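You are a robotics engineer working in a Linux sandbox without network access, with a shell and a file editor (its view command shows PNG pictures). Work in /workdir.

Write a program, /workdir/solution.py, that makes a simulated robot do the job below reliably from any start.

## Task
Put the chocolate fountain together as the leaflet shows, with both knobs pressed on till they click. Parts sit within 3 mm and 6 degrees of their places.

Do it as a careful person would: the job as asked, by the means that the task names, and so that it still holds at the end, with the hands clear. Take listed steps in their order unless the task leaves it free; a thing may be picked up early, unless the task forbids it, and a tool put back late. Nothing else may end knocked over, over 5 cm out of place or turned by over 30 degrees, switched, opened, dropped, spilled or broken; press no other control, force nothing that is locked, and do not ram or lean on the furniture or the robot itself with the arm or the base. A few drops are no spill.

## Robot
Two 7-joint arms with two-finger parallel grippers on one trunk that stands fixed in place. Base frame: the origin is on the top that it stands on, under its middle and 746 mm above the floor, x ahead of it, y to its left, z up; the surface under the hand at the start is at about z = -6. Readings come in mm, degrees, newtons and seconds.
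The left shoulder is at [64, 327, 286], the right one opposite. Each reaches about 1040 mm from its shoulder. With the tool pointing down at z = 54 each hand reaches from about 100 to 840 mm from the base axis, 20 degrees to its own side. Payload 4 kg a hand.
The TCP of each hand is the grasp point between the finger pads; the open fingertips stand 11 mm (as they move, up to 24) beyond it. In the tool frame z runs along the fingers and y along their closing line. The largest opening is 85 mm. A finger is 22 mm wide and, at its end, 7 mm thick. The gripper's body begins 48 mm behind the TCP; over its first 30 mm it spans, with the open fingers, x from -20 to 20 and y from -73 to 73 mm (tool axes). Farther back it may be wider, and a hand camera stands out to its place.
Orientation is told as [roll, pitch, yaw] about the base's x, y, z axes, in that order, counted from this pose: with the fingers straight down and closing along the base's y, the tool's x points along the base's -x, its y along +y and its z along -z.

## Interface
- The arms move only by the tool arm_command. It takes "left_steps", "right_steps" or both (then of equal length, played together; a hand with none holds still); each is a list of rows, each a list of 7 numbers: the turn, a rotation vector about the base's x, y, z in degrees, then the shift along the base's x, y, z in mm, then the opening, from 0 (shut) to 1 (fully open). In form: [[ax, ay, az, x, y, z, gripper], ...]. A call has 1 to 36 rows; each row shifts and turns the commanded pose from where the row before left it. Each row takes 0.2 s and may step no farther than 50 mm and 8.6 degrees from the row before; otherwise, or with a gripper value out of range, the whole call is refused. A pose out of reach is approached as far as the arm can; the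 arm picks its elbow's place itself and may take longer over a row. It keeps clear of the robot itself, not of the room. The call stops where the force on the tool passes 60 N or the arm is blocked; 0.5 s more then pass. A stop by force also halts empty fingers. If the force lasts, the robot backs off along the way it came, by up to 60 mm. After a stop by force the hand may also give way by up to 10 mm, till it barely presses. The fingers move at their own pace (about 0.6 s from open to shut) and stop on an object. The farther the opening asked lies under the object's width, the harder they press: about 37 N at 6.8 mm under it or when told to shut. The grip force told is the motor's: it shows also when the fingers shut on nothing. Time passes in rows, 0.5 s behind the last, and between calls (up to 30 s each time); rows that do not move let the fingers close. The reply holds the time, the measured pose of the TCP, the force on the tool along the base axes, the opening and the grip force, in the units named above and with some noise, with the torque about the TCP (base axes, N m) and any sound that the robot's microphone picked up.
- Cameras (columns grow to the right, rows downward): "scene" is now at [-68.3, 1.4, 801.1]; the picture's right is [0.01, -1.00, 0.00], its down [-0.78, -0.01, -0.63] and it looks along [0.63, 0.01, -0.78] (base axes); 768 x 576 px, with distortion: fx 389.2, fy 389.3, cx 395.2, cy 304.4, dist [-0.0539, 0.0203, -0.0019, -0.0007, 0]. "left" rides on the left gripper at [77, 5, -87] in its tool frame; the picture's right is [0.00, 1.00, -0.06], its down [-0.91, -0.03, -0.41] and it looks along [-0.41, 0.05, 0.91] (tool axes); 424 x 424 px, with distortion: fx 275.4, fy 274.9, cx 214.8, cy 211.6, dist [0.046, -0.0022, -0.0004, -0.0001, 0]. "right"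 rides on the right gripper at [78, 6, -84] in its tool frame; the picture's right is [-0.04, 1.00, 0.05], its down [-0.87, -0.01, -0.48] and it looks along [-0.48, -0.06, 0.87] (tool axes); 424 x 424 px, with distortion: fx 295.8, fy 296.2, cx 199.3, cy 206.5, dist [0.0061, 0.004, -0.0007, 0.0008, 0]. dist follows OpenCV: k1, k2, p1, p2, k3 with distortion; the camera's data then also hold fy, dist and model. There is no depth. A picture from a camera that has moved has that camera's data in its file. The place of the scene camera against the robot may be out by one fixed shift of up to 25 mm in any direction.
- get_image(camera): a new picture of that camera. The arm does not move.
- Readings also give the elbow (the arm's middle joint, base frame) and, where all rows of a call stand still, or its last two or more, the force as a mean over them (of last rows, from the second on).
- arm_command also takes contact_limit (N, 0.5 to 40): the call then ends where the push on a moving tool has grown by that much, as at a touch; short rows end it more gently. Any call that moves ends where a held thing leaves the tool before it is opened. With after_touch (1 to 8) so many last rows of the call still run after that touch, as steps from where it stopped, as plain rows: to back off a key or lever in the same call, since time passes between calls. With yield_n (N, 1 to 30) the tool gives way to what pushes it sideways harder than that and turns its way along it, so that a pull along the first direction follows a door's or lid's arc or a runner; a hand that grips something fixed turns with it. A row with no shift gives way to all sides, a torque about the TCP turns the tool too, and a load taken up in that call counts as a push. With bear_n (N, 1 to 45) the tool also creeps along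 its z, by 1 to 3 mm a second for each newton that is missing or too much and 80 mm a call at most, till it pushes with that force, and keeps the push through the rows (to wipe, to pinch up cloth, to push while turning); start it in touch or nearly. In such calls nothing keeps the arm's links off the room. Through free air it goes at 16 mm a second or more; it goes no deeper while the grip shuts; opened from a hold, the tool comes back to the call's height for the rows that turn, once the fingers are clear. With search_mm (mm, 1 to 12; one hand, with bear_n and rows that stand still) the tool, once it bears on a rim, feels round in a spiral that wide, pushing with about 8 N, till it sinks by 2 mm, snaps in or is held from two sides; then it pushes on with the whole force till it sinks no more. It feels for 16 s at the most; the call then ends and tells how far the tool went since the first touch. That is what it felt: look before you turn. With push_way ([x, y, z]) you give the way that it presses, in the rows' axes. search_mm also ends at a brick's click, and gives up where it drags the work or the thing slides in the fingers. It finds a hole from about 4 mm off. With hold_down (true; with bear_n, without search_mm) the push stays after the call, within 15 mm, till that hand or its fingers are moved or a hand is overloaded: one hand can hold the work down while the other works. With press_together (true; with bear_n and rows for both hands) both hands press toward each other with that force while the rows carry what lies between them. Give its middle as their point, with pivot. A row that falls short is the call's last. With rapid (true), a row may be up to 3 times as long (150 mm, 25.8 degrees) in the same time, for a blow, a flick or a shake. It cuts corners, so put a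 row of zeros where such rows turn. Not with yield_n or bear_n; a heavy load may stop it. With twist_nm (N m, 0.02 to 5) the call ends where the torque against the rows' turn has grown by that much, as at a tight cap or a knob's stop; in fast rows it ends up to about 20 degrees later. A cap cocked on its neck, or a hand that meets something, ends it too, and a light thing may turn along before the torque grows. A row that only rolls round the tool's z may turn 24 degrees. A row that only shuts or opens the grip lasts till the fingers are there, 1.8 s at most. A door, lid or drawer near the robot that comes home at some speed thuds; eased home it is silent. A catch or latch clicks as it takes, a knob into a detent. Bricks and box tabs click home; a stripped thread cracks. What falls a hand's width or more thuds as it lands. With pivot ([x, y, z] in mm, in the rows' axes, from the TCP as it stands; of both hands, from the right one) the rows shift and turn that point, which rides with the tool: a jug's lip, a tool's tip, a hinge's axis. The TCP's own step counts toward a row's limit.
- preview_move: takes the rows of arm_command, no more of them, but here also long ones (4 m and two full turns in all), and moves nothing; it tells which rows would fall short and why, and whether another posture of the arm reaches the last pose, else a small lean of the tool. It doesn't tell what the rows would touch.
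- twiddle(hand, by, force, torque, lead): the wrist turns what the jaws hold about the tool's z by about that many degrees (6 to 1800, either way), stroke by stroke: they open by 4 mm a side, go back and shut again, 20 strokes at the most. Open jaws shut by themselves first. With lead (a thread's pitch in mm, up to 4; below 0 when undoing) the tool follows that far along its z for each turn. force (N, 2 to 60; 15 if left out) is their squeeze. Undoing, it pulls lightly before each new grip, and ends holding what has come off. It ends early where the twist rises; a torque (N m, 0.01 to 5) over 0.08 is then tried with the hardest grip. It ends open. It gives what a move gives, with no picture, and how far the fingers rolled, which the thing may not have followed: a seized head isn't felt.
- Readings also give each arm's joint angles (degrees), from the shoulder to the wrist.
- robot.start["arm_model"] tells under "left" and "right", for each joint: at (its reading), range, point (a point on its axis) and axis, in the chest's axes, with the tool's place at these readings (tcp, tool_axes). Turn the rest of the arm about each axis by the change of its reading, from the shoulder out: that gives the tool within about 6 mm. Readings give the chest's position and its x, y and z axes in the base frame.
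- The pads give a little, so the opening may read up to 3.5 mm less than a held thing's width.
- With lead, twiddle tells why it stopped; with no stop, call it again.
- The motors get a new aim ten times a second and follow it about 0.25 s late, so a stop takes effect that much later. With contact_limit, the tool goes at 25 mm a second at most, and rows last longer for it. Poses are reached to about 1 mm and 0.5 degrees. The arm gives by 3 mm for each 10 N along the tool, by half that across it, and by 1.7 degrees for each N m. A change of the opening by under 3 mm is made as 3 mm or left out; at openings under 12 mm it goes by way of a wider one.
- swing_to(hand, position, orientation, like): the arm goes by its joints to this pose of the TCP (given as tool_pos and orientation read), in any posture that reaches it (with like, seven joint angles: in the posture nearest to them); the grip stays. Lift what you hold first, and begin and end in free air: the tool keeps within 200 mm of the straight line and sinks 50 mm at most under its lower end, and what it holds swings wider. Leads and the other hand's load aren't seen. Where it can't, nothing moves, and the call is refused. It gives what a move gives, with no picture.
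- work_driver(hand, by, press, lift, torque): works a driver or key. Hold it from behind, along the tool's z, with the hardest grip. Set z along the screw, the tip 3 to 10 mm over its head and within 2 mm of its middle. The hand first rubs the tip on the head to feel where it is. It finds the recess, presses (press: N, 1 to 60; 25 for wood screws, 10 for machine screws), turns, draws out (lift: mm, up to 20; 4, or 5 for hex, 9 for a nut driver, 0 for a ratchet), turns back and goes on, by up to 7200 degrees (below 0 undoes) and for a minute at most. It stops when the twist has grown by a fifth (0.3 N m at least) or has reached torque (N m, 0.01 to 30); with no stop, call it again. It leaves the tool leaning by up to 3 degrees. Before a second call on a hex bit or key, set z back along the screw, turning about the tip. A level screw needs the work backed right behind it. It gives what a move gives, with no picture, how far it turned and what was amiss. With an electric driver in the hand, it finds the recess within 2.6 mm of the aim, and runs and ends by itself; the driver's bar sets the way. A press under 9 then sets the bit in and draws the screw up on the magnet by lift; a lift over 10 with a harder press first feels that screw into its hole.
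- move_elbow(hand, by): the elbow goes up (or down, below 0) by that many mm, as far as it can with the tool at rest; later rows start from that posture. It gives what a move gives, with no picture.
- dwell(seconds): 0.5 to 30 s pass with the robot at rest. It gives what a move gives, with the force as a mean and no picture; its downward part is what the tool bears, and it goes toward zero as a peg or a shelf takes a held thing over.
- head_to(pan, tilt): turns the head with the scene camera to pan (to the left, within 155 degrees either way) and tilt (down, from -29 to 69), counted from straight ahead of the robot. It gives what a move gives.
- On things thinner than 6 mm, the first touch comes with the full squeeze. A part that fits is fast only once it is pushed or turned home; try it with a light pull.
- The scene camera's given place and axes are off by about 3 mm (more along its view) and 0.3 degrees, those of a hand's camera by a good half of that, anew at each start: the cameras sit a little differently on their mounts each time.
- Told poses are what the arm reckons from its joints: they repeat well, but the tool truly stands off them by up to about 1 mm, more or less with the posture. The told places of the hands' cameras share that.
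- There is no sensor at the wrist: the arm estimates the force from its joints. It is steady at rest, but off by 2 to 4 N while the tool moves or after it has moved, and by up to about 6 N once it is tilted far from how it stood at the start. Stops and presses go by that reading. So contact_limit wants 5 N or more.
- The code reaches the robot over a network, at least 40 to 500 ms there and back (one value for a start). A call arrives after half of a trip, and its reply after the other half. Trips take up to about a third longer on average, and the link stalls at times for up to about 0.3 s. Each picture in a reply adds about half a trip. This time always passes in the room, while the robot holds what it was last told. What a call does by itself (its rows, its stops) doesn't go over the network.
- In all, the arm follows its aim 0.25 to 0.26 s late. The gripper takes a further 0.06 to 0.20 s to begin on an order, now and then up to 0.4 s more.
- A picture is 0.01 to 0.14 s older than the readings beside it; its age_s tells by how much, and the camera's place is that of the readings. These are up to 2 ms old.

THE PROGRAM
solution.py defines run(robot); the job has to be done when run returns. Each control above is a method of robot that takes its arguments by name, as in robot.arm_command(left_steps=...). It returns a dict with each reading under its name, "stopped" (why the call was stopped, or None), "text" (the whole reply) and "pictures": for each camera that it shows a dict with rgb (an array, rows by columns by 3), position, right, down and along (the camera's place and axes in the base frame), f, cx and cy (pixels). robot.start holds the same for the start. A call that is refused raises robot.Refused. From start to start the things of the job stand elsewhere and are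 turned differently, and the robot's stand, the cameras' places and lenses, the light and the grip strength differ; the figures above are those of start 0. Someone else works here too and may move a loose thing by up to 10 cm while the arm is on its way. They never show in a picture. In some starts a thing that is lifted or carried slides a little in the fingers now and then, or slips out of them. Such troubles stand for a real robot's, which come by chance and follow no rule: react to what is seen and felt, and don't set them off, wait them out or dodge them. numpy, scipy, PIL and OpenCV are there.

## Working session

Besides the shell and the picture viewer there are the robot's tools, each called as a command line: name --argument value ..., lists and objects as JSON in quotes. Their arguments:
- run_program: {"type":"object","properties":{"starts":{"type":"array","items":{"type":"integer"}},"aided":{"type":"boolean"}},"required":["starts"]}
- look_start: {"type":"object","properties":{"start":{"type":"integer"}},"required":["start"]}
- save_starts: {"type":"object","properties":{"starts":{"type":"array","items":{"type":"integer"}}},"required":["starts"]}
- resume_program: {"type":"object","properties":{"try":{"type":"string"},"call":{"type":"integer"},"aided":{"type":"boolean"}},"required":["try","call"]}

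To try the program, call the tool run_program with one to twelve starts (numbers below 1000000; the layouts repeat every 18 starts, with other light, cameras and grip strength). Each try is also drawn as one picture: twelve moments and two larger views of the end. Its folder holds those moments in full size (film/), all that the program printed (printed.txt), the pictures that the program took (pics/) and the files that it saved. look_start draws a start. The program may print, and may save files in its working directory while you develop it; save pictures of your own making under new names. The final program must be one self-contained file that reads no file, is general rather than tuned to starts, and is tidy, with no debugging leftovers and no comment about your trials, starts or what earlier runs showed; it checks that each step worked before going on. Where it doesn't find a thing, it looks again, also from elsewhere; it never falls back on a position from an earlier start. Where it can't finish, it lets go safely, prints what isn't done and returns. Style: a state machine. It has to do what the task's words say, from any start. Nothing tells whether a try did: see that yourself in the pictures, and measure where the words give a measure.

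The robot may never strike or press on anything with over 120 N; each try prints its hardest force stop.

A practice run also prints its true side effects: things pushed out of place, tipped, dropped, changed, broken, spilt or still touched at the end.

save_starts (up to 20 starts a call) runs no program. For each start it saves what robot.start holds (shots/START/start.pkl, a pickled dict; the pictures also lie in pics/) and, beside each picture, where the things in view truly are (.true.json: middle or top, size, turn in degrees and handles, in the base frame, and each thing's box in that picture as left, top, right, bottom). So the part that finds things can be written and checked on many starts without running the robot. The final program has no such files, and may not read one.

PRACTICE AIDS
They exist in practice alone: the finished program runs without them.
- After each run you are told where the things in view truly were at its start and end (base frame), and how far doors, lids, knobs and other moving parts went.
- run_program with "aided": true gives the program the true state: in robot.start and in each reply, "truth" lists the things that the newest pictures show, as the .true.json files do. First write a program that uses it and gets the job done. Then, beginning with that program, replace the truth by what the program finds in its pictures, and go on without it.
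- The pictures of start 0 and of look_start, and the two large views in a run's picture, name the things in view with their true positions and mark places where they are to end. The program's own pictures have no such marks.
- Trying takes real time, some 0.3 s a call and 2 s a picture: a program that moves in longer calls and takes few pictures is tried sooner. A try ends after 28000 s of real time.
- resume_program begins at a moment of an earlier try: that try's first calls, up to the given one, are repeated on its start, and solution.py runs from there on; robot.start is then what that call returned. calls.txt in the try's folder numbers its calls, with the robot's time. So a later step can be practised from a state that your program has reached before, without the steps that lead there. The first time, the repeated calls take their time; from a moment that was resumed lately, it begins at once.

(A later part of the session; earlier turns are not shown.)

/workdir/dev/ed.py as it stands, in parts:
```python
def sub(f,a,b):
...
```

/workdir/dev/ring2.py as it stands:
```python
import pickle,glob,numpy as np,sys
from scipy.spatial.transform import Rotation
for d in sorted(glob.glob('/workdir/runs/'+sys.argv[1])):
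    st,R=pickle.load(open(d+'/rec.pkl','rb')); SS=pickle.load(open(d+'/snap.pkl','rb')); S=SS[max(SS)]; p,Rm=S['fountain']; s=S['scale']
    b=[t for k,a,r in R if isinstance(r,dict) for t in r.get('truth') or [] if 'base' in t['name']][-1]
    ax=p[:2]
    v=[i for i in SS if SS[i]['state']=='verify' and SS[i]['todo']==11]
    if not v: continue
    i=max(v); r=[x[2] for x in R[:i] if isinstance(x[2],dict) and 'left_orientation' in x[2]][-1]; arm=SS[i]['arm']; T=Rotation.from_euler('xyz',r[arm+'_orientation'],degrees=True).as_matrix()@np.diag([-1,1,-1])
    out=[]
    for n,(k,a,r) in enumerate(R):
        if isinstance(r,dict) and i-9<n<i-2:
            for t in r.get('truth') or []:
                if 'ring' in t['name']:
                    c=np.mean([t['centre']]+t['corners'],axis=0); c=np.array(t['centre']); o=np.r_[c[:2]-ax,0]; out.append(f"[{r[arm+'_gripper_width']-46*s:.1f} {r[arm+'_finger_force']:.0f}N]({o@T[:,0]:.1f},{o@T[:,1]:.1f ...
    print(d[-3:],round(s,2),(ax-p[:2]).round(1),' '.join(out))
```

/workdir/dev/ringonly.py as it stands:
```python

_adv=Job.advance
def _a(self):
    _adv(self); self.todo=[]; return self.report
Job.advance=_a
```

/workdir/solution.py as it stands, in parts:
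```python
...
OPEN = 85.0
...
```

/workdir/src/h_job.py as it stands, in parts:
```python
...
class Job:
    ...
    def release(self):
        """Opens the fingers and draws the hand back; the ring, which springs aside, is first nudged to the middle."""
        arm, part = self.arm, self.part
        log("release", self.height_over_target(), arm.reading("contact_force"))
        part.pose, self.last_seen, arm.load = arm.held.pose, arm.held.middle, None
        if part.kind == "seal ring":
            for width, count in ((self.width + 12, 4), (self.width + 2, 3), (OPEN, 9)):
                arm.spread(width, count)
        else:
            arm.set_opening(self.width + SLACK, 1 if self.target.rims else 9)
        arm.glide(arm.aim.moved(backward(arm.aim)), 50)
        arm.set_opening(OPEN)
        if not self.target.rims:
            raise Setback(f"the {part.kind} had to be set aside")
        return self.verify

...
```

run_program --starts '[85,87,88,90]' --aided true

```text
start 85: the program ran to its end; ended at 187 s after 80 calls; force stops 0; side effects: none; picture: runs/029_start85/film.png
truly, at the start (base frame, mm): seal ring middle [708.0, 244.0, 10.0]; auger middle [492.0, 142.0, 80.0], turned 1.0 degrees; tower tube middle [615.0, 250.0, 35.0], turned -93.0 degrees; large fountain tier middle [552.0, -239.0, 24.0], turned -24.0 degrees; tower tube middle [610.0, 346.0, 35.0], turned -39.0 degrees; medium fountain tier middle [733.0, -351.0, 24.0], turned -176.0 degrees; tower tube middle [673.0, 346.0, 35.0], turned -144.0 degrees; small fountain tier middle [751.0, -224.0, 24.0], turned -161.0 degrees; fountain crown middle [565.0, -377.0, 19.0], turned -112.0 degrees; heat knob middle [541.0, 319.0, 15.0], turned 129.0 degrees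; motor knob middle [574.0, 283.0, 15.0], turned -54.0 degrees; chocolate fountain leaflet middle [302.0, 10.0, 121.0], turned 97.0 degrees; chocolate fountain base middle [589.0, -20.0, 49.0], turned 93.0 degrees; fountain work board middle [609.0, -44.0, 7.0], turned 93.0 degrees
truly, at the end (base frame, mm): seal ring middle [591.0, -57.0, 66.0]; auger middle [492.0, 142.0, 80.0], turned 1.0 degrees; tower tube middle [615.0, 250.0, 35.0], turned -93.0 degrees; large fountain tier middle [552.0, -239.0, 24.0], turned -24.0 degrees; tower tube middle [610.0, 346.0, 35.0], turned -39.0 degrees; medium fountain tier middle [733.0, -351.0, 24.0], turned -176.0 degrees; tower tube middle [673.0, 346.0, 35.0], turned -144.0 degrees; small fountain tier middle [751.0, -224.0, 24.0], turned -161.0 degrees; fountain crown middle [565.0, -377.0, 19.0], turned -112.0 degrees; heat knob middle [541.0, 319.0, 15.0], turned 129.0 degrees; motor knob middle [574.0, 283.0, 15.0], turned -54.0 degrees; chocolate fountain base middle [589.0, -20.0, 49.0], turned 93.0 degrees; fountain work board middle [609.0, -44.0, 7.0], turned 93.0 degrees; chocolate fountain leaflet middle [302.0, 10.0, 121.0], turned 97.0 degrees
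The fountain is put together, and both knobs have clicked.

start 87: the program ran to its end; ended at 215 s after 87 calls; force stops 0; side effects: none; picture: runs/029_start87/film.png
truly, at the start (base frame, mm): seal ring middle [688.0, 214.0, 12.0]; auger middle [505.0, 228.0, 87.0], turned -25.0 degrees; tower tube middle [818.0, 275.0, 15.0], turned 90.0 degrees; large fountain tier middle [520.0, -251.0, 27.0], turned -106.0 degrees; tower tube middle [600.0, 216.0, 39.0], turned 6.0 degrees; medium fountain tier middle [663.0, -403.0, 27.0], turned 31.0 degrees; tower tube middle [612.0, 297.0, 39.0], turned 162.0 degrees; small fountain tier middle [687.0, -277.0, 27.0], turned -138.0 degrees; fountain crown middle [415.0, -282.0, 22.0], turned -127.0 degrees; heat knob middle [497.0, 350.0, 17.0], turned -162.0 degrees; motor knob middle [692.0, -133.0, 17.0], turned 1.0 degrees; chocolate fountain leaflet middle [319.0, 9.0, 120.0], turned 84.0 degrees; chocolate fountain base middle [564.0, -10.0, 54.0], turned 83.0 degrees; fountain work board middle [580.0, -40.0, 10.0], turned 83.0 degrees
truly, at the end (base frame, mm): seal ring middle [561.0, -46.0, 72.0]; auger middle [505.0, 228.0, 87.0], turned -25.0 degrees; tower tube middle [818.0, 275.0, 15.0], turned 90.0 degrees; large fountain tier middle [520.0, -251.0, 27.0], turned -106.0 degrees; tower tube middle [600.0, 216.0, 39.0], turned 6.0 degrees; medium fountain tier middle [663.0, -403.0, 27.0], turned 31.0 degrees; tower tube middle [612.0, 297.0, 39.0], turned 162.0 degrees; small fountain tier middle [687.0, -277.0, 27.0], turned -138.0 degrees; fountain crown middle [415.0, -282.0, 22.0], turned -127.0 degrees; heat knob middle [497.0, 350.0, 17.0], turned -162.0 degrees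; motor knob middle [692.0, -133.0, 17.0], turned 1.0 degrees; chocolate fountain base middle [564.0, -10.0, 54.0], turned 83.0 degrees; fountain work board middle [580.0, -40.0, 10.0], turned 83.0 degrees; chocolate fountain leaflet middle [319.0, 9.0, 120.0], turned 84.0 degrees
The fountain is put together, and both knobs have clicked.

start 88: the program ran to its end; ended at 217 s after 78 calls; force stops 0; side effects: none; picture: runs/029_start88/film.png
truly, at the start (base frame, mm): seal ring middle [677.0, 219.0, 14.0]; auger middle [516.0, 124.0, 85.0], turned -160.0 degrees; tower tube middle [575.0, 264.0, 40.0], turned 45.0 degrees; large fountain tier middle [522.0, -300.0, 29.0], turned 150.0 degrees; tower tube middle [529.0, 178.0, 40.0], turned 73.0 degrees; medium fountain tier middle [603.0, -491.0, 29.0], turned -49.0 degrees; tower tube middle [853.0, 180.0, 17.0], turned -81.0 degrees; small fountain tier middle [755.0, -365.0, 24.0], turned -125.0 degrees; fountain crown middle [631.0, -338.0, 24.0], turned -57.0 degrees; motor knob middle [756.0, 315.0, 6.0], turned -101.0 degrees; chocolate fountain leaflet middle [330.0, -127.0, 128.0], turned 90.0 degrees; chocolate fountain base middle [600.0, -73.0, 54.0], turned 84.0 degrees; fountain work board middle [616.0, -100.0, 12.0], turned 84.0 degrees
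truly, at the end (base frame, mm): seal ring middle [595.0, -108.0, 70.0]; auger middle [516.0, 124.0, 85.0], turned -160.0 degrees; tower tube middle [575.0, 264.0, 40.0], turned 45.0 degrees; large fountain tier middle [522.0, -300.0, 29.0], turned 150.0 degrees; tower tube middle [529.0, 178.0, 40.0], turned 73.0 degrees; medium fountain tier middle [603.0, -491.0, 29.0], turned -49.0 degrees; tower tube middle [853.0, 180.0, 17.0], turned -81.0 degrees; fountain crown middle [631.0, -338.0, 24.0], turned -57.0 degrees; heat knob middle [737.0, -98.0, 19.0], turned 56.0 degrees; motor knob middle [756.0, 315.0, 6.0], turned -101.0 degrees; chocolate fountain base middle [600.0, -73.0, 54.0], turned 84.0 degrees; fountain work board middle [616.0, -100.0, 12.0], turned 84.0 degrees; chocolate fountain leaflet middle [330.0, -127.0, 128.0], turned 90.0 degrees
The fountain is put together, and both knobs have clicked.

start 90: the program ran to its end; ended at 209 s after 86 calls; force stops 0; side effects: none; picture: runs/029_start90/film.png
truly, at the start (base frame, mm): seal ring middle [382.0, 368.0, 11.0]; auger middle [397.0, 221.0, 84.0], turned -156.0 degrees; tower tube middle [709.0, 238.0, 13.0], turned 91.0 degrees; large fountain tier middle [469.0, -183.0, 26.0], turned -5.0 degrees; tower tube middle [621.0, 152.0, 38.0], turned -125.0 degrees; medium fountain tier middle [644.0, -343.0, 26.0], turned 8.0 degrees; tower tube middle [562.0, 247.0, 38.0], turned 163.0 degrees; small fountain tier middle [668.0, -207.0, 26.0], turned -100.0 degrees; fountain crown middle [445.0, -362.0, 20.0], turned -30.0 degrees; heat knob middle [649.0, -20.0, 16.0], turned 80.0 degrees; motor knob middle [474.0, 351.0, 16.0], turned -122.0 degrees; chocolate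 fountain base middle [509.0, 41.0, 52.0], turned 96.0 degrees; chocolate fountain leaflet middle [238.0, 35.0, 131.0], turned 95.0 degrees; fountain work board middle [531.0, 16.0, 8.0], turned 96.0 degrees
truly, at the end (base frame, mm): seal ring middle [512.0, 4.0, 69.0]; auger middle [397.0, 221.0, 84.0], turned -156.0 degrees; tower tube middle [709.0, 238.0, 13.0], turned 91.0 degrees; large fountain tier middle [469.0, -183.0, 26.0], turned -5.0 degrees; tower tube middle [621.0, 152.0, 38.0], turned -125.0 degrees; medium fountain tier middle [644.0, -343.0, 26.0], turned 8.0 degrees; tower tube middle [562.0, 247.0, 38.0], turned 163.0 degrees; small fountain tier middle [668.0, -207.0, 26.0], turned -100.0 degrees; fountain crown middle [445.0, -362.0, 20.0], turned -30.0 degrees; heat knob middle [649.0, -20.0, 16.0], turned 80.0 degrees; motor knob middle [474.0, 351.0, 16.0], turned -122.0 degrees; chocolate fountain base middle [509.0, 41.0, 52.0], turned 96.0 degrees; fountain work board middle [531.0, 16.0, 8.0], turned 96.0 degrees; chocolate fountain leaflet middle [238.0, 35.0, 131.0], turned 95.0 degrees
The fountain is put together, and both knobs have clicked.
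```

```bash
cd /workdir; python3 dev/ring2.py '029*'; grep -E "SETBACK|STOP" runs/029*/log.txt
```

```text
t85 0.93 [ 0.6 -1.7] [-3.6 1N](-0.1,0.3,1) [11.5 0N](0.0,-4.8,2) [0.8 0N](-0.6,-2.7,1) [42.4 0N](0.1,1.2,1) [42.4 0N](0.1,1.2,1) [42.4 0N](0.1,1.2,1)
t87 0.99 [-0.4 -0.5] [-4.2 0N](-0.2,0.3,0) [11.2 0N](0.4,-0.4,0) [0.3 2N](0.4,-0.4,0) [39.5 0N](-0.5,-2.5,0) [39.5 0N](-0.5,-2.5,0) [39.5 0N](-0.5,-2.5,0)
t88 0.93 [-0.4 -0.3] [-3.5 1N](0.4,-0.7,0) [11.2 0N](-0.6,-0.7,0) [0.4 1N](0.4,-0.7,0) [42.4 0N](-0.6,1.3,0) [42.4 0N](-0.6,1.3,0) [42.4 0N](-0.6,1.3,0)
t90 0.97 [-0.  -0.2] [-3.9 1N](-0.4,-0.4,-1) [11.2 0N](-0.5,2.8,-1) [1.1 0N](-0.7,0.5,-1) [40.3 0N](-0.4,-0.4,-1) [40.3 0N](-0.4,-0.4,-1) [40.3 0N](-0.4,-0.4,-1)
```

```bash
cd /workdir; ls runs | tail -5; python3 - <<'E'
exec(open('/workdir/dev/ed.py').read())
s=open('/workdir/src/h_job.py').read()
if '(self.width + 1, 3)' in s: sub('h','((self.width + 11, 3), (self.width + 1, 3), (OPEN, 6))','((self.width + 12, 4), (self.width + 2, 3), (OPEN, 9))')
E
grep -n -A3 'for width, count' src/h_job.py; cat src/*.py dev/debug.py dev/ringonly.py > solution.py; sed -i "s/^    ax=.*/    ax=p[:2]/" dev/ring2.py
```

```text
028_start113
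029_start85
029_start87
029_start88
029_start90
404:            for width, count in ((self.width + 12, 4), (self.width + 2, 3), (OPEN, 9)):
405-                arm.spread(width, count)
406-        else:
407-            arm.set_opening(self.width + SLACK, 1 if self.target.rims else 9)
```

run_program --starts '[85,87,88,90,91,93]' --aided true

```text
start 85: the program ran to its end; ended at 191 s after 80 calls; force stops 0; side effects: none; picture: runs/030_start85/film.png
truly, at the start (base frame, mm): seal ring middle [708.0, 244.0, 10.0]; auger middle [492.0, 142.0, 80.0], turned 1.0 degrees; tower tube middle [615.0, 250.0, 35.0], turned -93.0 degrees; large fountain tier middle [552.0, -239.0, 24.0], turned -24.0 degrees; tower tube middle [610.0, 346.0, 35.0], turned -39.0 degrees; medium fountain tier middle [733.0, -351.0, 24.0], turned -176.0 degrees; tower tube middle [673.0, 346.0, 35.0], turned -144.0 degrees; small fountain tier middle [751.0, -224.0, 24.0], turned -161.0 degrees; fountain crown middle [565.0, -377.0, 19.0], turned -112.0 degrees; heat knob middle [541.0, 319.0, 15.0], turned 129.0 degrees; motor knob middle [574.0, 283.0, 15.0], turned -54.0 degrees; chocolate fountain leaflet middle [302.0, 10.0, 121.0], turned 97.0 degrees; chocolate fountain base middle [589.0, -20.0, 49.0], turned 93.0 degrees; fountain work board middle [609.0, -44.0, 7.0], turned 93.0 degrees
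truly, at the end (base frame, mm): seal ring middle [591.0, -57.0, 66.0]; auger middle [492.0, 142.0, 80.0], turned 1.0 degrees; tower tube middle [615.0, 250.0, 35.0], turned -93.0 degrees; large fountain tier middle [552.0, -239.0, 24.0], turned -24.0 degrees; tower tube middle [610.0, 346.0, 35.0], turned -39.0 degrees; medium fountain tier middle [733.0, -351.0, 24.0], turned -176.0 degrees; tower tube middle [673.0, 346.0, 35.0], turned -144.0 degrees; small fountain tier middle [751.0, -224.0, 24.0], turned -161.0 degrees; fountain crown middle [565.0, -377.0, 19.0], turned -112.0 degrees; heat knob middle [541.0, 319.0, 15.0], turned 129.0 degrees; motor knob middle [574.0, 283.0, 15.0], turned -54.0 degrees; chocolate fountain base middle [589.0, -20.0, 49.0], turned 93.0 degrees; fountain work board middle [609.0, -44.0, 7.0], turned 93.0 degrees; chocolate fountain leaflet middle [302.0, 10.0, 121.0], turned 97.0 degrees
The fountain is put together, and both knobs have clicked.

start 87: the program ran to its end; ended at 210 s after 88 calls; force stops 0; side effects: none; picture: runs/030_start87/film.png
truly, at the start (base frame, mm): seal ring middle [688.0, 214.0, 12.0]; auger middle [505.0, 228.0, 87.0], turned -25.0 degrees; tower tube middle [818.0, 275.0, 15.0], turned 90.0 degrees; large fountain tier middle [520.0, -251.0, 27.0], turned -106.0 degrees; tower tube middle [600.0, 216.0, 39.0], turned 6.0 degrees; medium fountain tier middle [663.0, -403.0, 27.0], turned 31.0 degrees; tower tube middle [612.0, 297.0, 39.0], turned 162.0 degrees; small fountain tier middle [687.0, -277.0, 27.0], turned -138.0 degrees; fountain crown middle [415.0, -282.0, 22.0], turned -127.0 degrees; heat knob middle [497.0, 350.0, 17.0], turned -162.0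 degrees; motor knob middle [692.0, -133.0, 17.0], turned 1.0 degrees; chocolate fountain leaflet middle [319.0, 9.0, 120.0], turned 84.0 degrees; chocolate fountain base middle [564.0, -10.0, 54.0], turned 83.0 degrees; fountain work board middle [580.0, -40.0, 10.0], turned 83.0 degrees
truly, at the end (base frame, mm): seal ring middle [558.0, -49.0, 72.0]; auger middle [505.0, 228.0, 87.0], turned -25.0 degrees; tower tube middle [818.0, 275.0, 15.0], turned 90.0 degrees; large fountain tier middle [520.0, -251.0, 27.0], turned -106.0 degrees; tower tube middle [600.0, 216.0, 39.0], turned 6.0 degrees; medium fountain tier middle [663.0, -403.0, 27.0], turned 31.0 degrees; tower tube middle [612.0, 297.0, 39.0], turned 162.0 degrees; small fountain tier middle [687.0, -277.0, 27.0], turned -138.0 degrees; fountain crown middle [415.0, -282.0, 22.0], turned -127.0 degrees; heat knob middle [497.0, 350.0, 17.0], turned -162.0 degrees; motor knob middle [692.0, -133.0, 17.0], turned 1.0 degrees; chocolate fountain base middle [564.0, -10.0, 54.0], turned 83.0 degrees; fountain work board middle [580.0, -40.0, 10.0], turned 83.0 degrees; chocolate fountain leaflet middle [319.0, 9.0, 120.0], turned 84.0 degrees
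The fountain is put together, and both knobs have clicked.

start 88: the program ran to its end; ended at 211 s after 75 calls; force stops 0; side effects: none; picture: runs/030_start88/film.png
truly, at the start (base frame, mm): seal ring middle [677.0, 219.0, 14.0]; auger middle [516.0, 124.0, 85.0], turned -160.0 degrees; tower tube middle [575.0, 264.0, 40.0], turned 45.0 degrees; large fountain tier middle [522.0, -300.0, 29.0], turned 150.0 degrees; tower tube middle [529.0, 178.0, 40.0], turned 73.0 degrees; medium fountain tier middle [603.0, -491.0, 29.0], turned -49.0 degrees; tower tube middle [853.0, 180.0, 17.0], turned -81.0 degrees; small fountain tier middle [755.0, -365.0, 24.0], turned -125.0 degrees; fountain crown middle [631.0, -338.0, 24.0], turned -57.0 degrees; motor knob middle [756.0, 315.0, 6.0], turned -101.0 degrees; chocolate fountain leaflet middle [330.0, -127.0, 128.0], turned 90.0 degrees; chocolate fountain base middle [600.0, -73.0, 54.0], turned 84.0 degrees; fountain work board middle [616.0, -100.0, 12.0], turned 84.0 degrees
truly, at the end (base frame, mm): seal ring middle [595.0, -108.0, 70.0]; auger middle [516.0, 124.0, 85.0], turned -160.0 degrees; tower tube middle [575.0, 264.0, 40.0], turned 45.0 degrees; large fountain tier middle [522.0, -300.0, 29.0], turned 150.0 degrees; tower tube middle [529.0, 178.0, 40.0], turned 73.0 degrees; medium fountain tier middle [603.0, -491.0, 29.0], turned -49.0 degrees; tower tube middle [853.0, 180.0, 17.0], turned -81.0 degrees; small fountain tier middle [755.0, -365.0, 24.0], turned -125.0 degrees; fountain crown middle [631.0, -338.0, 24.0], turned -57.0 degrees; heat knob middle [737.0, -98.0, 19.0], turned 56.0 degrees; motor knob middle [756.0, 315.0, 6.0], turned -101.0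 degrees; chocolate fountain base middle [600.0, -73.0, 54.0], turned 84.0 degrees; fountain work board middle [616.0, -100.0, 12.0], turned 84.0 degrees; chocolate fountain leaflet middle [330.0, -127.0, 128.0], turned 90.0 degrees
The fountain is put together, and both knobs have clicked.

start 90: the program ran to its end; ended at 219 s after 86 calls; force stops 0; side effects: none; picture: runs/030_start90/film.png
truly, at the start (base frame, mm): seal ring middle [382.0, 368.0, 11.0]; auger middle [397.0, 221.0, 84.0], turned -156.0 degrees; tower tube middle [709.0, 238.0, 13.0], turned 91.0 degrees; large fountain tier middle [469.0, -183.0, 26.0], turned -5.0 degrees; tower tube middle [621.0, 152.0, 38.0], turned -125.0 degrees; medium fountain tier middle [644.0, -343.0, 26.0], turned 8.0 degrees; tower tube middle [562.0, 247.0, 38.0], turned 163.0 degrees; small fountain tier middle [668.0, -207.0, 26.0], turned -100.0 degrees; fountain crown middle [445.0, -362.0, 20.0], turned -30.0 degrees; heat knob middle [649.0, -20.0, 16.0], turned 80.0 degrees; motor knob middle [474.0, 351.0, 16.0], turned -122.0 degrees; chocolate fountain base middle [509.0, 41.0, 52.0], turned 96.0 degrees; chocolate fountain leaflet middle [238.0, 35.0, 131.0], turned 95.0 degrees; fountain work board middle [531.0, 16.0, 8.0], turned 96.0 degrees
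truly, at the end (base frame, mm): seal ring middle [512.0, 5.0, 69.0]; auger middle [397.0, 221.0, 84.0], turned -156.0 degrees; tower tube middle [709.0, 238.0, 13.0], turned 91.0 degrees; large fountain tier middle [469.0, -183.0, 26.0], turned -5.0 degrees; tower tube middle [621.0, 152.0, 38.0], turned -125.0 degrees; medium fountain tier middle [644.0, -343.0, 26.0], turned 8.0 degrees; tower tube middle [562.0, 247.0, 38.0], turned 163.0 degrees; small fountain tier middle [668.0, -207.0, 26.0], turned -100.0 degrees; fountain crown middle [445.0, -362.0, 20.0], turned -30.0 degrees; heat knob middle [649.0, -20.0, 16.0], turned 80.0 degrees; motor knob middle [474.0, 351.0, 16.0], turned -122.0 degrees; chocolate fountain base middle [509.0, 41.0, 52.0], turned 96.0 degrees; fountain work board middle [531.0, 16.0, 8.0], turned 96.0 degrees; chocolate fountain leaflet middle [238.0, 35.0, 131.0], turned 95.0 degrees
The fountain is put together, and both knobs have clicked.

start 91: the program ran to its end; ended at 236 s after 90 calls; force stops 0; side effects: none; picture: runs/030_start91/film.png
truly, at the start (base frame, mm): seal ring middle [600.0, 251.0, 8.0]; auger middle [479.0, 111.0, 82.0], turned 85.0 degrees; tower tube middle [711.0, 34.0, 35.0], turned 64.0 degrees; large fountain tier middle [485.0, -364.0, 23.0], turned -148.0 degrees; tower tube middle [761.0, -106.0, 11.0], turned -90.0 degrees; medium fountain tier middle [663.0, -444.0, 23.0], turned -46.0 degrees; tower tube middle [390.0, 169.0, 11.0], turned -98.0 degrees; small fountain tier middle [701.0, -236.0, 23.0], turned -119.0 degrees; fountain crown middle [488.0, -485.0, 18.0], turned -8.0 degrees; heat knob middle [711.0, 200.0, 14.0], turned -20.0 degrees;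 motor knob middle [696.0, 256.0, 14.0], turned 87.0 degrees; chocolate fountain base middle [546.0, -107.0, 50.0], turned 87.0 degrees; chocolate fountain leaflet middle [267.0, -161.0, 120.0], turned 89.0 degrees; fountain work board middle [564.0, -134.0, 6.0], turned 87.0 degrees
truly, at the end (base frame, mm): seal ring middle [544.0, -145.0, 67.0]; auger middle [479.0, 111.0, 82.0], turned 85.0 degrees; tower tube middle [711.0, 34.0, 35.0], turned 64.0 degrees; large fountain tier middle [485.0, -364.0, 23.0], turned -148.0 degrees; tower tube middle [761.0, -106.0, 11.0], turned -90.0 degrees; medium fountain tier middle [663.0, -444.0, 23.0], turned -46.0 degrees; tower tube middle [390.0, 169.0, 11.0], turned -98.0 degrees; small fountain tier middle [701.0, -236.0, 23.0], turned -119.0 degrees; fountain crown middle [488.0, -485.0, 18.0], turned -8.0 degrees; heat knob middle [711.0, 200.0, 14.0], turned -20.0 degrees; motor knob middle [696.0, 256.0, 14.0], turned 87.0 degrees; chocolate fountain base middle [546.0, -107.0, 50.0], turned 87.0 degrees; fountain work board middle [564.0, -134.0, 6.0], turned 87.0 degrees; chocolate fountain leaflet middle [267.0, -161.0, 120.0], turned 89.0 degrees
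The fountain is put together, and both knobs have clicked.

start 93: the program ran to its end; ended at 215 s after 87 calls; force stops 0; side effects: none; picture: runs/030_start93/film.png
truly, at the start (base frame, mm): seal ring middle [494.0, 375.0, 12.0]; auger middle [426.0, 208.0, 84.0], turned 150.0 degrees; tower tube middle [737.0, 339.0, 14.0], turned 78.0 degrees; large fountain tier middle [555.0, -208.0, 26.0], turned -7.0 degrees; tower tube middle [656.0, 109.0, 38.0], turned 95.0 degrees; medium fountain tier middle [568.0, -373.0, 26.0], turned 154.0 degrees; tower tube middle [413.0, 283.0, 38.0], turned 164.0 degrees; small fountain tier middle [665.0, -13.0, 26.0], turned 3.0 degrees; fountain crown middle [385.0, -383.0, 21.0], turned -104.0 degrees; heat knob middle [560.0, 182.0, 17.0], turned -175.0 degrees; motor knob middle [560.0, 382.0, 17.0], turned 31.0 degrees; chocolate fountain leaflet middle [237.0, 29.0, 132.0], turned 95.0 degrees; chocolate fountain base middle [511.0, 19.0, 52.0], turned 88.0 degrees; fountain work board middle [529.0, -8.0, 9.0], turned 88.0 degrees
truly, at the end (base frame, mm): seal ring middle [509.0, -15.0, 69.0]; auger middle [426.0, 208.0, 84.0], turned 150.0 degrees; tower tube middle [737.0, 339.0, 14.0], turned 78.0 degrees; large fountain tier middle [555.0, -208.0, 26.0], turned -7.0 degrees; tower tube middle [656.0, 109.0, 38.0], turned 95.0 degrees; medium fountain tier middle [568.0, -373.0, 26.0], turned 154.0 degrees; tower tube middle [413.0, 283.0, 38.0], turned 164.0 degrees; small fountain tier middle [665.0, -13.0, 26.0], turned 3.0 degrees; fountain crown middle [385.0, -383.0, 21.0], turned -104.0 degrees; heat knob middle [560.0, 182.0, 17.0], turned -175.0 degrees; motor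 knob middle [591.0, 287.0, 17.0], turned 26.0 degrees; chocolate fountain base middle [511.0, 19.0, 52.0], turned 88.0 degrees; fountain work board middle [529.0, -8.0, 9.0], turned 88.0 degrees; chocolate fountain leaflet middle [237.0, 29.0, 132.0], turned 95.0 degrees
The fountain is put together, and both knobs have clicked.
```

```bash
cd /workdir; N=$(ls runs | tail -1 | cut -c1-3); python3 dev/ring2.py "$N*"; grep -E "SETBACK|STOP|over seal" runs/$N*/log.txt; bash dev/clean.sh
```

```text
t85 0.93 [0. 0.] [-3.6 1N](1.7,1.8,2) [11.9 0N](1.0,-2.2,1) [1.8 0N](1.3,-0.2,1) [42.4 0N](0.8,2.9,1) [42.4 0N](0.8,2.9,1) [42.4 0N](0.8,2.9,1)
t87 0.99 [0. 0.] [-3.3 1N](-0.0,0.8,0) [12.6 0N](-0.0,0.8,0) [1.8 1N](-0.0,0.8,0) [39.5 0N](0.1,2.2,0) [39.5 0N](0.1,2.2,0) [39.5 0N](0.1,2.2,0)
t88 0.93 [0. 0.] [-3.5 0N](-0.1,-0.2,0) [11.5 0N](-0.1,-0.2,1) [0.7 0N](-0.1,0.8,0) [42.4 0N](-0.1,1.8,0) [42.4 0N](-0.1,1.8,0) [42.4 0N](-0.1,1.8,0)
t90 0.97 [0. 0.] [-3.5 1N](-0.7,-2.4,1) [11.6 0N](-0.1,-1.1,-1) [1.8 0N](-0.1,-1.1,-1) [40.4 0N](-0.1,-1.1,-1) [40.4 0N](-0.1,-1.1,-1) [40.4 0N](-0.1,-1.1,-1)
t91 0.97 [0. 0.] [-3.9 1N](2.4,1.3,0) [12.0 0N](0.7,-3.4,1) [2.0 0N](1.0,-2.5,0) [40.6 0N](0.5,2.0,0) [40.6 0N](0.5,2.0,0) [40.6 0N](0.5,2.0,0)
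t93 0.95 [0. 0.] [-3.2 1N](-0.4,-0.1,1) [11.8 0N](0.0,3.0,2) [2.1 1N](0.2,2.0,1) [41.2 0N](-1.1,-2.3,1) [41.2 0N](-1.1,-2.3,1) [41.2 0N](-1.1,-2.3,1)
runs/030_start85/log.txt:[80] over seal ring 2 [0.68 0.67 0.21 0.68] [-0.54 -2.09  0.51] 0.55
runs/030_start87/log.txt:[88] over seal ring 2 [0.71 0.71 0.25 0.71] [-1.62 -1.17  0.1 ] 0.99
runs/030_start88/log.txt:[75] over seal ring 2 [0.71 0.71 0.22 0.71] [-1.82  0.12  0.44] 0.61
runs/030_start90/log.txt:[86] over seal ring 2 [0.67 0.67 0.2  0.67] [-1.15  0.81  0.3 ] 0.66
runs/030_start91/log.txt:[90] over seal ring 2 [0.7  0.7  0.28 0.7 ] [-0.92 -1.77  0.49] 0.61
runs/030_start93/log.txt:[87] over seal ring 2 [0.71 0.71 0.25 0.71] [-0.47  2.16  0.56] 0.89
unused local outline {'eye'}
2012 lines; triple blanks 0
```

```bash
cd /workdir; python3 - <<'E'
exec(open('/workdir/dev/ed.py').read())
s=open('/workdir/src/h_job.py').read()
if '(self.width + 12, 4)' in s: sub('h','((self.width + 12, 4), (self.width + 2, 3), (OPEN, 9))','((OPEN, 6), (self.width + 2, 10), (OPEN, 6))')
E
grep -n -A1 'for width, count' src/h_job.py; sed -i 's/self.todo=\[\]; //' dev/ringonly.py; cat src/*.py dev/debug.py dev/ringonly.py > solution.py
```

```text
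404:            for width, count in ((OPEN, 6), (self.width + 2, 10), (OPEN, 6)):
405-                arm.spread(width, count)
```

run_program --starts '[85,87,91,93]' --aided true

```text
start 85: the program ran to its end; ended at 188 s after 80 calls; force stops 0; side effects: none; picture: runs/031_start85/film.png
truly, at the start (base frame, mm): seal ring middle [708.0, 244.0, 10.0]; auger middle [492.0, 142.0, 80.0], turned 1.0 degrees; tower tube middle [615.0, 250.0, 35.0], turned -93.0 degrees; large fountain tier middle [552.0, -239.0, 24.0], turned -24.0 degrees; tower tube middle [610.0, 346.0, 35.0], turned -39.0 degrees; medium fountain tier middle [733.0, -351.0, 24.0], turned -176.0 degrees; tower tube middle [673.0, 346.0, 35.0], turned -144.0 degrees; small fountain tier middle [751.0, -224.0, 24.0], turned -161.0 degrees; fountain crown middle [565.0, -377.0, 19.0], turned -112.0 degrees; heat knob middle [541.0, 319.0, 15.0], turned 129.0 degrees; motor knob middle [574.0, 283.0, 15.0], turned -54.0 degrees; chocolate fountain leaflet middle [302.0, 10.0, 121.0], turned 97.0 degrees; chocolate fountain base middle [589.0, -20.0, 49.0], turned 93.0 degrees; fountain work board middle [609.0, -44.0, 7.0], turned 93.0 degrees
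truly, at the end (base frame, mm): seal ring middle [591.0, -57.0, 66.0]; auger middle [492.0, 142.0, 80.0], turned 1.0 degrees; tower tube middle [615.0, 250.0, 35.0], turned -93.0 degrees; large fountain tier middle [552.0, -239.0, 24.0], turned -24.0 degrees; tower tube middle [610.0, 346.0, 35.0], turned -39.0 degrees; medium fountain tier middle [733.0, -351.0, 24.0], turned -176.0 degrees; tower tube middle [673.0, 346.0, 35.0], turned -144.0 degrees; small fountain tier middle [751.0, -224.0, 24.0], turned -161.0 degrees; fountain crown middle [565.0, -377.0, 19.0], turned -112.0 degrees; heat knob middle [541.0, 319.0, 15.0], turned 129.0 degrees; motor knob middle [574.0, 283.0, 15.0], turned -54.0 degrees; chocolate fountain base middle [589.0, -20.0, 49.0], turned 93.0 degrees; fountain work board middle [609.0, -44.0, 7.0], turned 93.0 degrees; chocolate fountain leaflet middle [302.0, 10.0, 121.0], turned 97.0 degrees
Not done: auger, tube, large tier, tube, medium tier, tube, small tier, crown, heat knob, motor knob (None).

start 87: the program ran to its end; ended at 204 s after 91 calls; force stops 0; side effects: none; picture: runs/031_start87/film.png
truly, at the start (base frame, mm): seal ring middle [688.0, 214.0, 12.0]; auger middle [505.0, 228.0, 87.0], turned -25.0 degrees; tower tube middle [818.0, 275.0, 15.0], turned 90.0 degrees; large fountain tier middle [520.0, -251.0, 27.0], turned -106.0 degrees; tower tube middle [600.0, 216.0, 39.0], turned 6.0 degrees; medium fountain tier middle [663.0, -403.0, 27.0], turned 31.0 degrees; tower tube middle [612.0, 297.0, 39.0], turned 162.0 degrees; small fountain tier middle [687.0, -277.0, 27.0], turned -138.0 degrees; fountain crown middle [415.0, -282.0, 22.0], turned -127.0 degrees; heat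 knob middle [497.0, 350.0, 17.0], turned -162.0 degrees; motor knob middle [692.0, -133.0, 17.0], turned 1.0 degrees; chocolate fountain leaflet middle [319.0, 9.0, 120.0], turned 84.0 degrees; chocolate fountain base middle [564.0, -10.0, 54.0], turned 83.0 degrees; fountain work board middle [580.0, -40.0, 10.0], turned 83.0 degrees
truly, at the end (base frame, mm): seal ring middle [558.0, -49.0, 72.0]; auger middle [505.0, 228.0, 87.0], turned -25.0 degrees; tower tube middle [818.0, 275.0, 15.0], turned 90.0 degrees; large fountain tier middle [520.0, -251.0, 27.0], turned -106.0 degrees; tower tube middle [600.0, 216.0, 39.0], turned 6.0 degrees; medium fountain tier middle [663.0, -403.0, 27.0], turned 31.0 degrees; tower tube middle [612.0, 297.0, 39.0], turned 162.0 degrees; small fountain tier middle [687.0, -277.0, 27.0], turned -138.0 degrees; fountain crown middle [415.0, -282.0, 22.0], turned -127.0 degrees; heat knob middle [497.0, 350.0, 17.0], turned -162.0 degrees; motor knob middle [692.0, -133.0, 17.0], turned 1.0 degrees; chocolate fountain base middle [564.0, -10.0, 54.0], turned 83.0 degrees; fountain work board middle [580.0, -40.0, 10.0], turned 83.0 degrees; chocolate fountain leaflet middle [319.0, 9.0, 120.0], turned 84.0 degrees
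Not done: auger, tube, large tier, tube, medium tier, tube, small tier, crown, heat knob, motor knob (None).

start 91: the program ran to its end; ended at 230 s after 86 calls; force stops 0; side effects: none; picture: runs/031_start91/film.png
truly, at the start (base frame, mm): seal ring middle [600.0, 251.0, 8.0]; auger middle [479.0, 111.0, 82.0], turned 85.0 degrees; tower tube middle [711.0, 34.0, 35.0], turned 64.0 degrees; large fountain tier middle [485.0, -364.0, 23.0], turned -148.0 degrees; tower tube middle [761.0, -106.0, 11.0], turned -90.0 degrees; medium fountain tier middle [663.0, -444.0, 23.0], turned -46.0 degrees; tower tube middle [390.0, 169.0, 11.0], turned -98.0 degrees; small fountain tier middle [701.0, -236.0, 23.0], turned -119.0 degrees; fountain crown middle [488.0, -485.0, 18.0], turned -8.0 degrees; heat knob middle [711.0, 200.0, 14.0], turned -20.0 degrees; motor knob middle [696.0, 256.0, 14.0], turned 87.0 degrees; chocolate fountain base middle [546.0, -107.0, 50.0], turned 87.0 degrees; chocolate fountain leaflet middle [267.0, -161.0, 120.0], turned 89.0 degrees; fountain work board middle [564.0, -134.0, 6.0], turned 87.0 degrees
truly, at the end (base frame, mm): seal ring middle [545.0, -142.0, 67.0]; auger middle [479.0, 111.0, 82.0], turned 85.0 degrees; tower tube middle [711.0, 34.0, 35.0], turned 64.0 degrees; large fountain tier middle [485.0, -364.0, 23.0], turned -148.0 degrees; tower tube middle [761.0, -106.0, 11.0], turned -90.0 degrees; medium fountain tier middle [663.0, -444.0, 23.0], turned -46.0 degrees; tower tube middle [390.0, 169.0, 11.0], turned -98.0 degrees; small fountain tier middle [701.0, -236.0, 23.0], turned -119.0 degrees; fountain crown middle [488.0, -485.0, 18.0], turned -8.0 degrees; heat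 knob middle [711.0, 200.0, 14.0], turned -20.0 degrees; motor knob middle [696.0, 256.0, 14.0], turned 87.0 degrees; chocolate fountain base middle [546.0, -107.0, 50.0], turned 87.0 degrees; fountain work board middle [564.0, -134.0, 6.0], turned 87.0 degrees; chocolate fountain leaflet middle [267.0, -161.0, 120.0], turned 89.0 degrees
Not done: auger, tube, large tier, tube, medium tier, tube, small tier, crown, heat knob, motor knob (None).

start 93: the program ran to its end; ended at 211 s after 86 calls; force stops 0; side effects: none; picture: runs/031_start93/film.png
truly, at the start (base frame, mm): seal ring middle [494.0, 375.0, 12.0]; auger middle [426.0, 208.0, 84.0], turned 150.0 degrees; tower tube middle [737.0, 339.0, 14.0], turned 78.0 degrees; large fountain tier middle [555.0, -208.0, 26.0], turned -7.0 degrees; tower tube middle [656.0, 109.0, 38.0], turned 95.0 degrees; medium fountain tier middle [568.0, -373.0, 26.0], turned 154.0 degrees; tower tube middle [413.0, 283.0, 38.0], turned 164.0 degrees; small fountain tier middle [665.0, -13.0, 26.0], turned 3.0 degrees; fountain crown middle [385.0, -383.0, 21.0], turned -104.0 degrees; heat knob middle [560.0, 182.0, 17.0], turned -175.0 degrees; motor knob middle [560.0, 382.0, 17.0], turned 31.0 degrees; chocolate fountain leaflet middle [237.0, 29.0, 132.0], turned 95.0 degrees; chocolate fountain base middle [511.0, 19.0, 52.0], turned 88.0 degrees; fountain work board middle [529.0, -8.0, 9.0], turned 88.0 degrees
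truly, at the end (base frame, mm): seal ring middle [509.0, -15.0, 69.0]; auger middle [426.0, 208.0, 84.0], turned 150.0 degrees; tower tube middle [737.0, 339.0, 14.0], turned 78.0 degrees; large fountain tier middle [555.0, -208.0, 26.0], turned -7.0 degrees; tower tube middle [656.0, 109.0, 38.0], turned 95.0 degrees; tower tube middle [413.0, 283.0, 38.0], turned 164.0 degrees; small fountain tier middle [665.0, -13.0, 26.0], turned 3.0 degrees; fountain crown middle [385.0, -383.0, 21.0], turned -104.0 degrees; heat knob middle [560.0, 182.0, 17.0], turned -175.0 degrees; motor knob middle [560.0, 382.0, 17.0], turned 31.0 degrees; chocolate fountain base middle [511.0, 19.0, 52.0], turned 88.0 degrees; fountain work board middle [529.0, -8.0, 9.0], turned 88.0 degrees; chocolate fountain leaflet middle [237.0, 29.0, 132.0], turned 95.0 degrees
Not done: auger, tube, large tier, tube, medium tier, tube, small tier, crown, heat knob, motor knob (None).
```

```bash
cd /workdir; N=$(ls runs | tail -1 | cut -c1-3); python3 dev/ring2.py "$N*"; grep -E "SETBACK|STOP|over seal" runs/$N*/log.txt; bash dev/clean.sh
```

```text
t85 0.93 [0. 0.] [-3.6 0N](1.4,0.8,0) [42.4 0N](0.8,2.9,0) [2.7 0N](0.8,2.9,0) [42.4 0N](0.8,2.9,0) [42.4 0N](0.8,2.9,0) [42.4 0N](0.8,2.9,0)
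t87 0.99 [0. 0.] [-4.2 1N](0.1,1.0,0) [39.5 0N](-0.2,-1.8,0) [2.7 1N](-0.2,-1.8,0) [39.5 0N](0.2,2.4,0) [39.5 0N](0.2,2.4,0) [39.5 0N](0.2,2.4,0)
t91 0.97 [0. 0.] [-4.2 0N](2.0,0.2,0) [40.6 0N](0.0,-2.3,0) [1.7 0N](0.4,-1.4,0) [40.6 0N](0.4,-1.4,0) [40.6 0N](0.4,-1.4,0) [40.6 0N](0.4,-1.4,0)
t93 0.95 [0. 0.] [-4.3 0N](-0.2,0.2,1) [41.2 0N](-0.8,-2.0,1) [2.5 0N](-0.8,-2.0,1) [41.2 0N](-0.8,-2.0,1) [41.2 0N](-0.8,-2.0,1) [41.2 0N](-0.8,-2.0,1)
runs/031_start85/log.txt:[80] over seal ring 2 [0.66 0.67 0.17 0.66] [-0.1  -2.01  0.72] 1.01
runs/031_start87/log.txt:[91] over seal ring 2 [0.71 0.71 0.26 0.71] [-1.58 -1.13  0.03] 0.98
runs/031_start91/log.txt:[86] over seal ring 2 [0.69 0.68 0.26 0.69] [0.48 1.51 0.35] 0.69
runs/031_start93/log.txt:[86] over seal ring 2 [0.71 0.71 0.24 0.71] [-0.19  1.98  0.45] 0.17
unused local outline {'eye'}
2012 lines; triple blanks 0
```

```bash
cd /workdir; cp src_022/*.py src/; bash dev/clean.sh; diff final_021.py solution.py; cp solution.py final_022.py; python3 -c "import solution"
```

```text
unused local outline {'eye'}
2007 lines; triple blanks 0
7,8c7,8
< A check that fails raises a Setback, which leads by recover back to choose, and to search for a part that is lost.
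< Too many setbacks in one step lead to let_go. The job ends with finish and report.
---
> A check that fails raises a Setback, which leads by recover back to choose, and to search and inspect for a part that
> is lost. Too many setbacks in one step lead to let_go. The job ends with finish and report.
764c764
<         self.leaflet, self.parts = [], []
---
>         self.leaflet, self.parts, self.glimpses = [], [], []
782a783,786
>     def solids(self, without=None):
>         """The things, with the parts' hollows filled."""
>         return [Body(body.shape.filled, body.pose) if isinstance(body, Part) else body for body in self.things(without)]
> 
934c938
<         marks = {part: least_mark(part.kind) for part in self.lost()}
---
>         marks, self.glimpses = {part: least_mark(part.kind) for part in self.lost()}, []
941a946,952
>     def hunches(self):
>         """The few free places where lost parts have just shown best, though too faintly to be sure."""
>         kinds = {part.kind for part in self.lost()}
>         scores = np.array([(kind in kinds) * (mark / least_mark(kind) - 0.7) for kind, mark, _ in self.glimpses])
>         spots = np.reshape([middle for _, _, middle in self.glimpses], (-1, 3))
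>         return spots[peaks(scores * (gaps(as_balls(spots)[:, None], self.solids()) > 2), spots, 3, 40)]
> 
954,955c965,969
<         """Looks for a part in some poses at the places; sets its pose if that beats a mark, and gives the best mark."""
<         others = [Body(body.shape.filled, body.pose) if isinstance(body, Part) else body for body in self.things(part)]
---
>         """Looks for a part in some poses at the places, and gives the best mark.
> 
>         The part's pose is set where two or more views show it better than the best mark so far.
>         """
>         others = self.solids(part)
976,977c990,993
<                 if mark > best and gaps(as_balls(body.pose(part.shape.skin(8))), others + self.ground()) > -4:
<                     best, part.pose = mark, body.pose
---
>                 if gaps(as_balls(body.pose(part.shape.skin(8))), others + self.ground()) > -4:
>                     self.glimpses.append((part.kind, mark, body.middle))
>                     if mark > best and len(near) > 1:
>                         best, part.pose = mark, body.pose
1602a1619,1639
>     def comb(self, arms, looks, distances, points, places):
>         """Has each of the arms take some looks at the points, and seeks the lost parts at the places."""
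>         bench, seat = self.bench, self.seat
>         tallest = max([70, *(part.shape.height for part in bench.lost())])
>         self.unseen = [Body(Block((*TABLE[0], -50), (*TABLE[1], tallest)), bench.board)]
>         feet = [MAST, *(arm.bodies(arm.rest)[0] for arm in self.arms)]
>         points, places = (spots[gaps(as_balls(spots * [1, 1, 0])[:, None], feet) > 10] for spots in (points, places))
>         points[:, 2] = bench.floor(points) + 15
>         views = []
>         for arm in arms:
>             self.park(self.other(arm))
>             if norm((points - seat.pose.p)[:, :2]).min() < 40:
>                 for _ in range(2):
>                     views += self.look_at(arm, np.array(circle(seat.pose.p + 20 * UP, 35)), views, (220, 280))
>             for _ in range(looks):
>                 views += self.look_at(arm, points, views, distances)
>             self.park(arm)
>         bench.follow_base(views, [])
>         bench.take_stock([self.picture("scene"), *views], places, self.seat, self.step.kind)
>         self.unseen = []
> 
1691c1728
<         return self.choose
---
>         return self.inspect
1724,1728c1761,1762
<         bench, seat = self.bench, self.seat
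<         tallest = max(2 * part.shape.reach if part.kind == "auger" else 70 for part in bench.lost())
<         self.unseen = [Body(Block((*TABLE[0], -50), (*TABLE[1], tallest)), bench.board)]
<         if self.searches == 0 and self.last_seen is not None:
<             arms, looks = [self.arm], 3
---
>         self.searches += 1
>         if self.searches == 1 and self.last_seen is not None:
1729a1764
>             self.comb([self.arm], 3, (280, 380), points, places)
1731,1748c1766,1775
<             arms, looks = self.arms, 6
<             points, places = (bench.on_board(grid(*zip(*TABLE), step)) for step in (45, 3.5))
<         self.searches += 1
<         feet = [MAST, *(arm.bodies(arm.rest)[0] for arm in self.arms)]
<         points, places = (spots[gaps(as_balls(spots * [1, 1, 0])[:, None], feet) > 10] for spots in (points, places))
<         points[:, 2] = bench.floor(points) + 15
<         views = []
<         for arm in arms:
<             self.park(self.other(arm))
<             if norm((points - seat.pose.p)[:, :2]).min() < 40:
<                 for _ in range(2):
<                     views += self.look_at(arm, np.array(circle(seat.pose.p + 20 * UP, 35)), views, (220, 280))
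<             for _ in range(looks):
<                 views += self.look_at(arm, points, views, (280, 380))
<             self.park(arm)
<         bench.follow_base(views, [])
<         bench.take_stock([self.picture("scene"), *views], places, self.seat, self.step.kind)
<         self.unseen = []
---
>             points, places = (self.bench.on_board(grid(*zip(*TABLE), step)) for step in (45, 3.5))
>             self.comb(self.arms, 6, (280, 380), points, places)
>         return self.inspect
> 
>     def inspect(self):
>         """Takes a closer look wherever a lost part seems to be."""
>         for spot in self.bench.hunches():
>             if self.bench.lost():
>                 points, places = (spot + grid((-36, 37), (-36, 37), step) for step in (18, 3))
>                 self.comb([self.arms[int(spot[1] < 0)]], 3, (230, 340), points, places)
```

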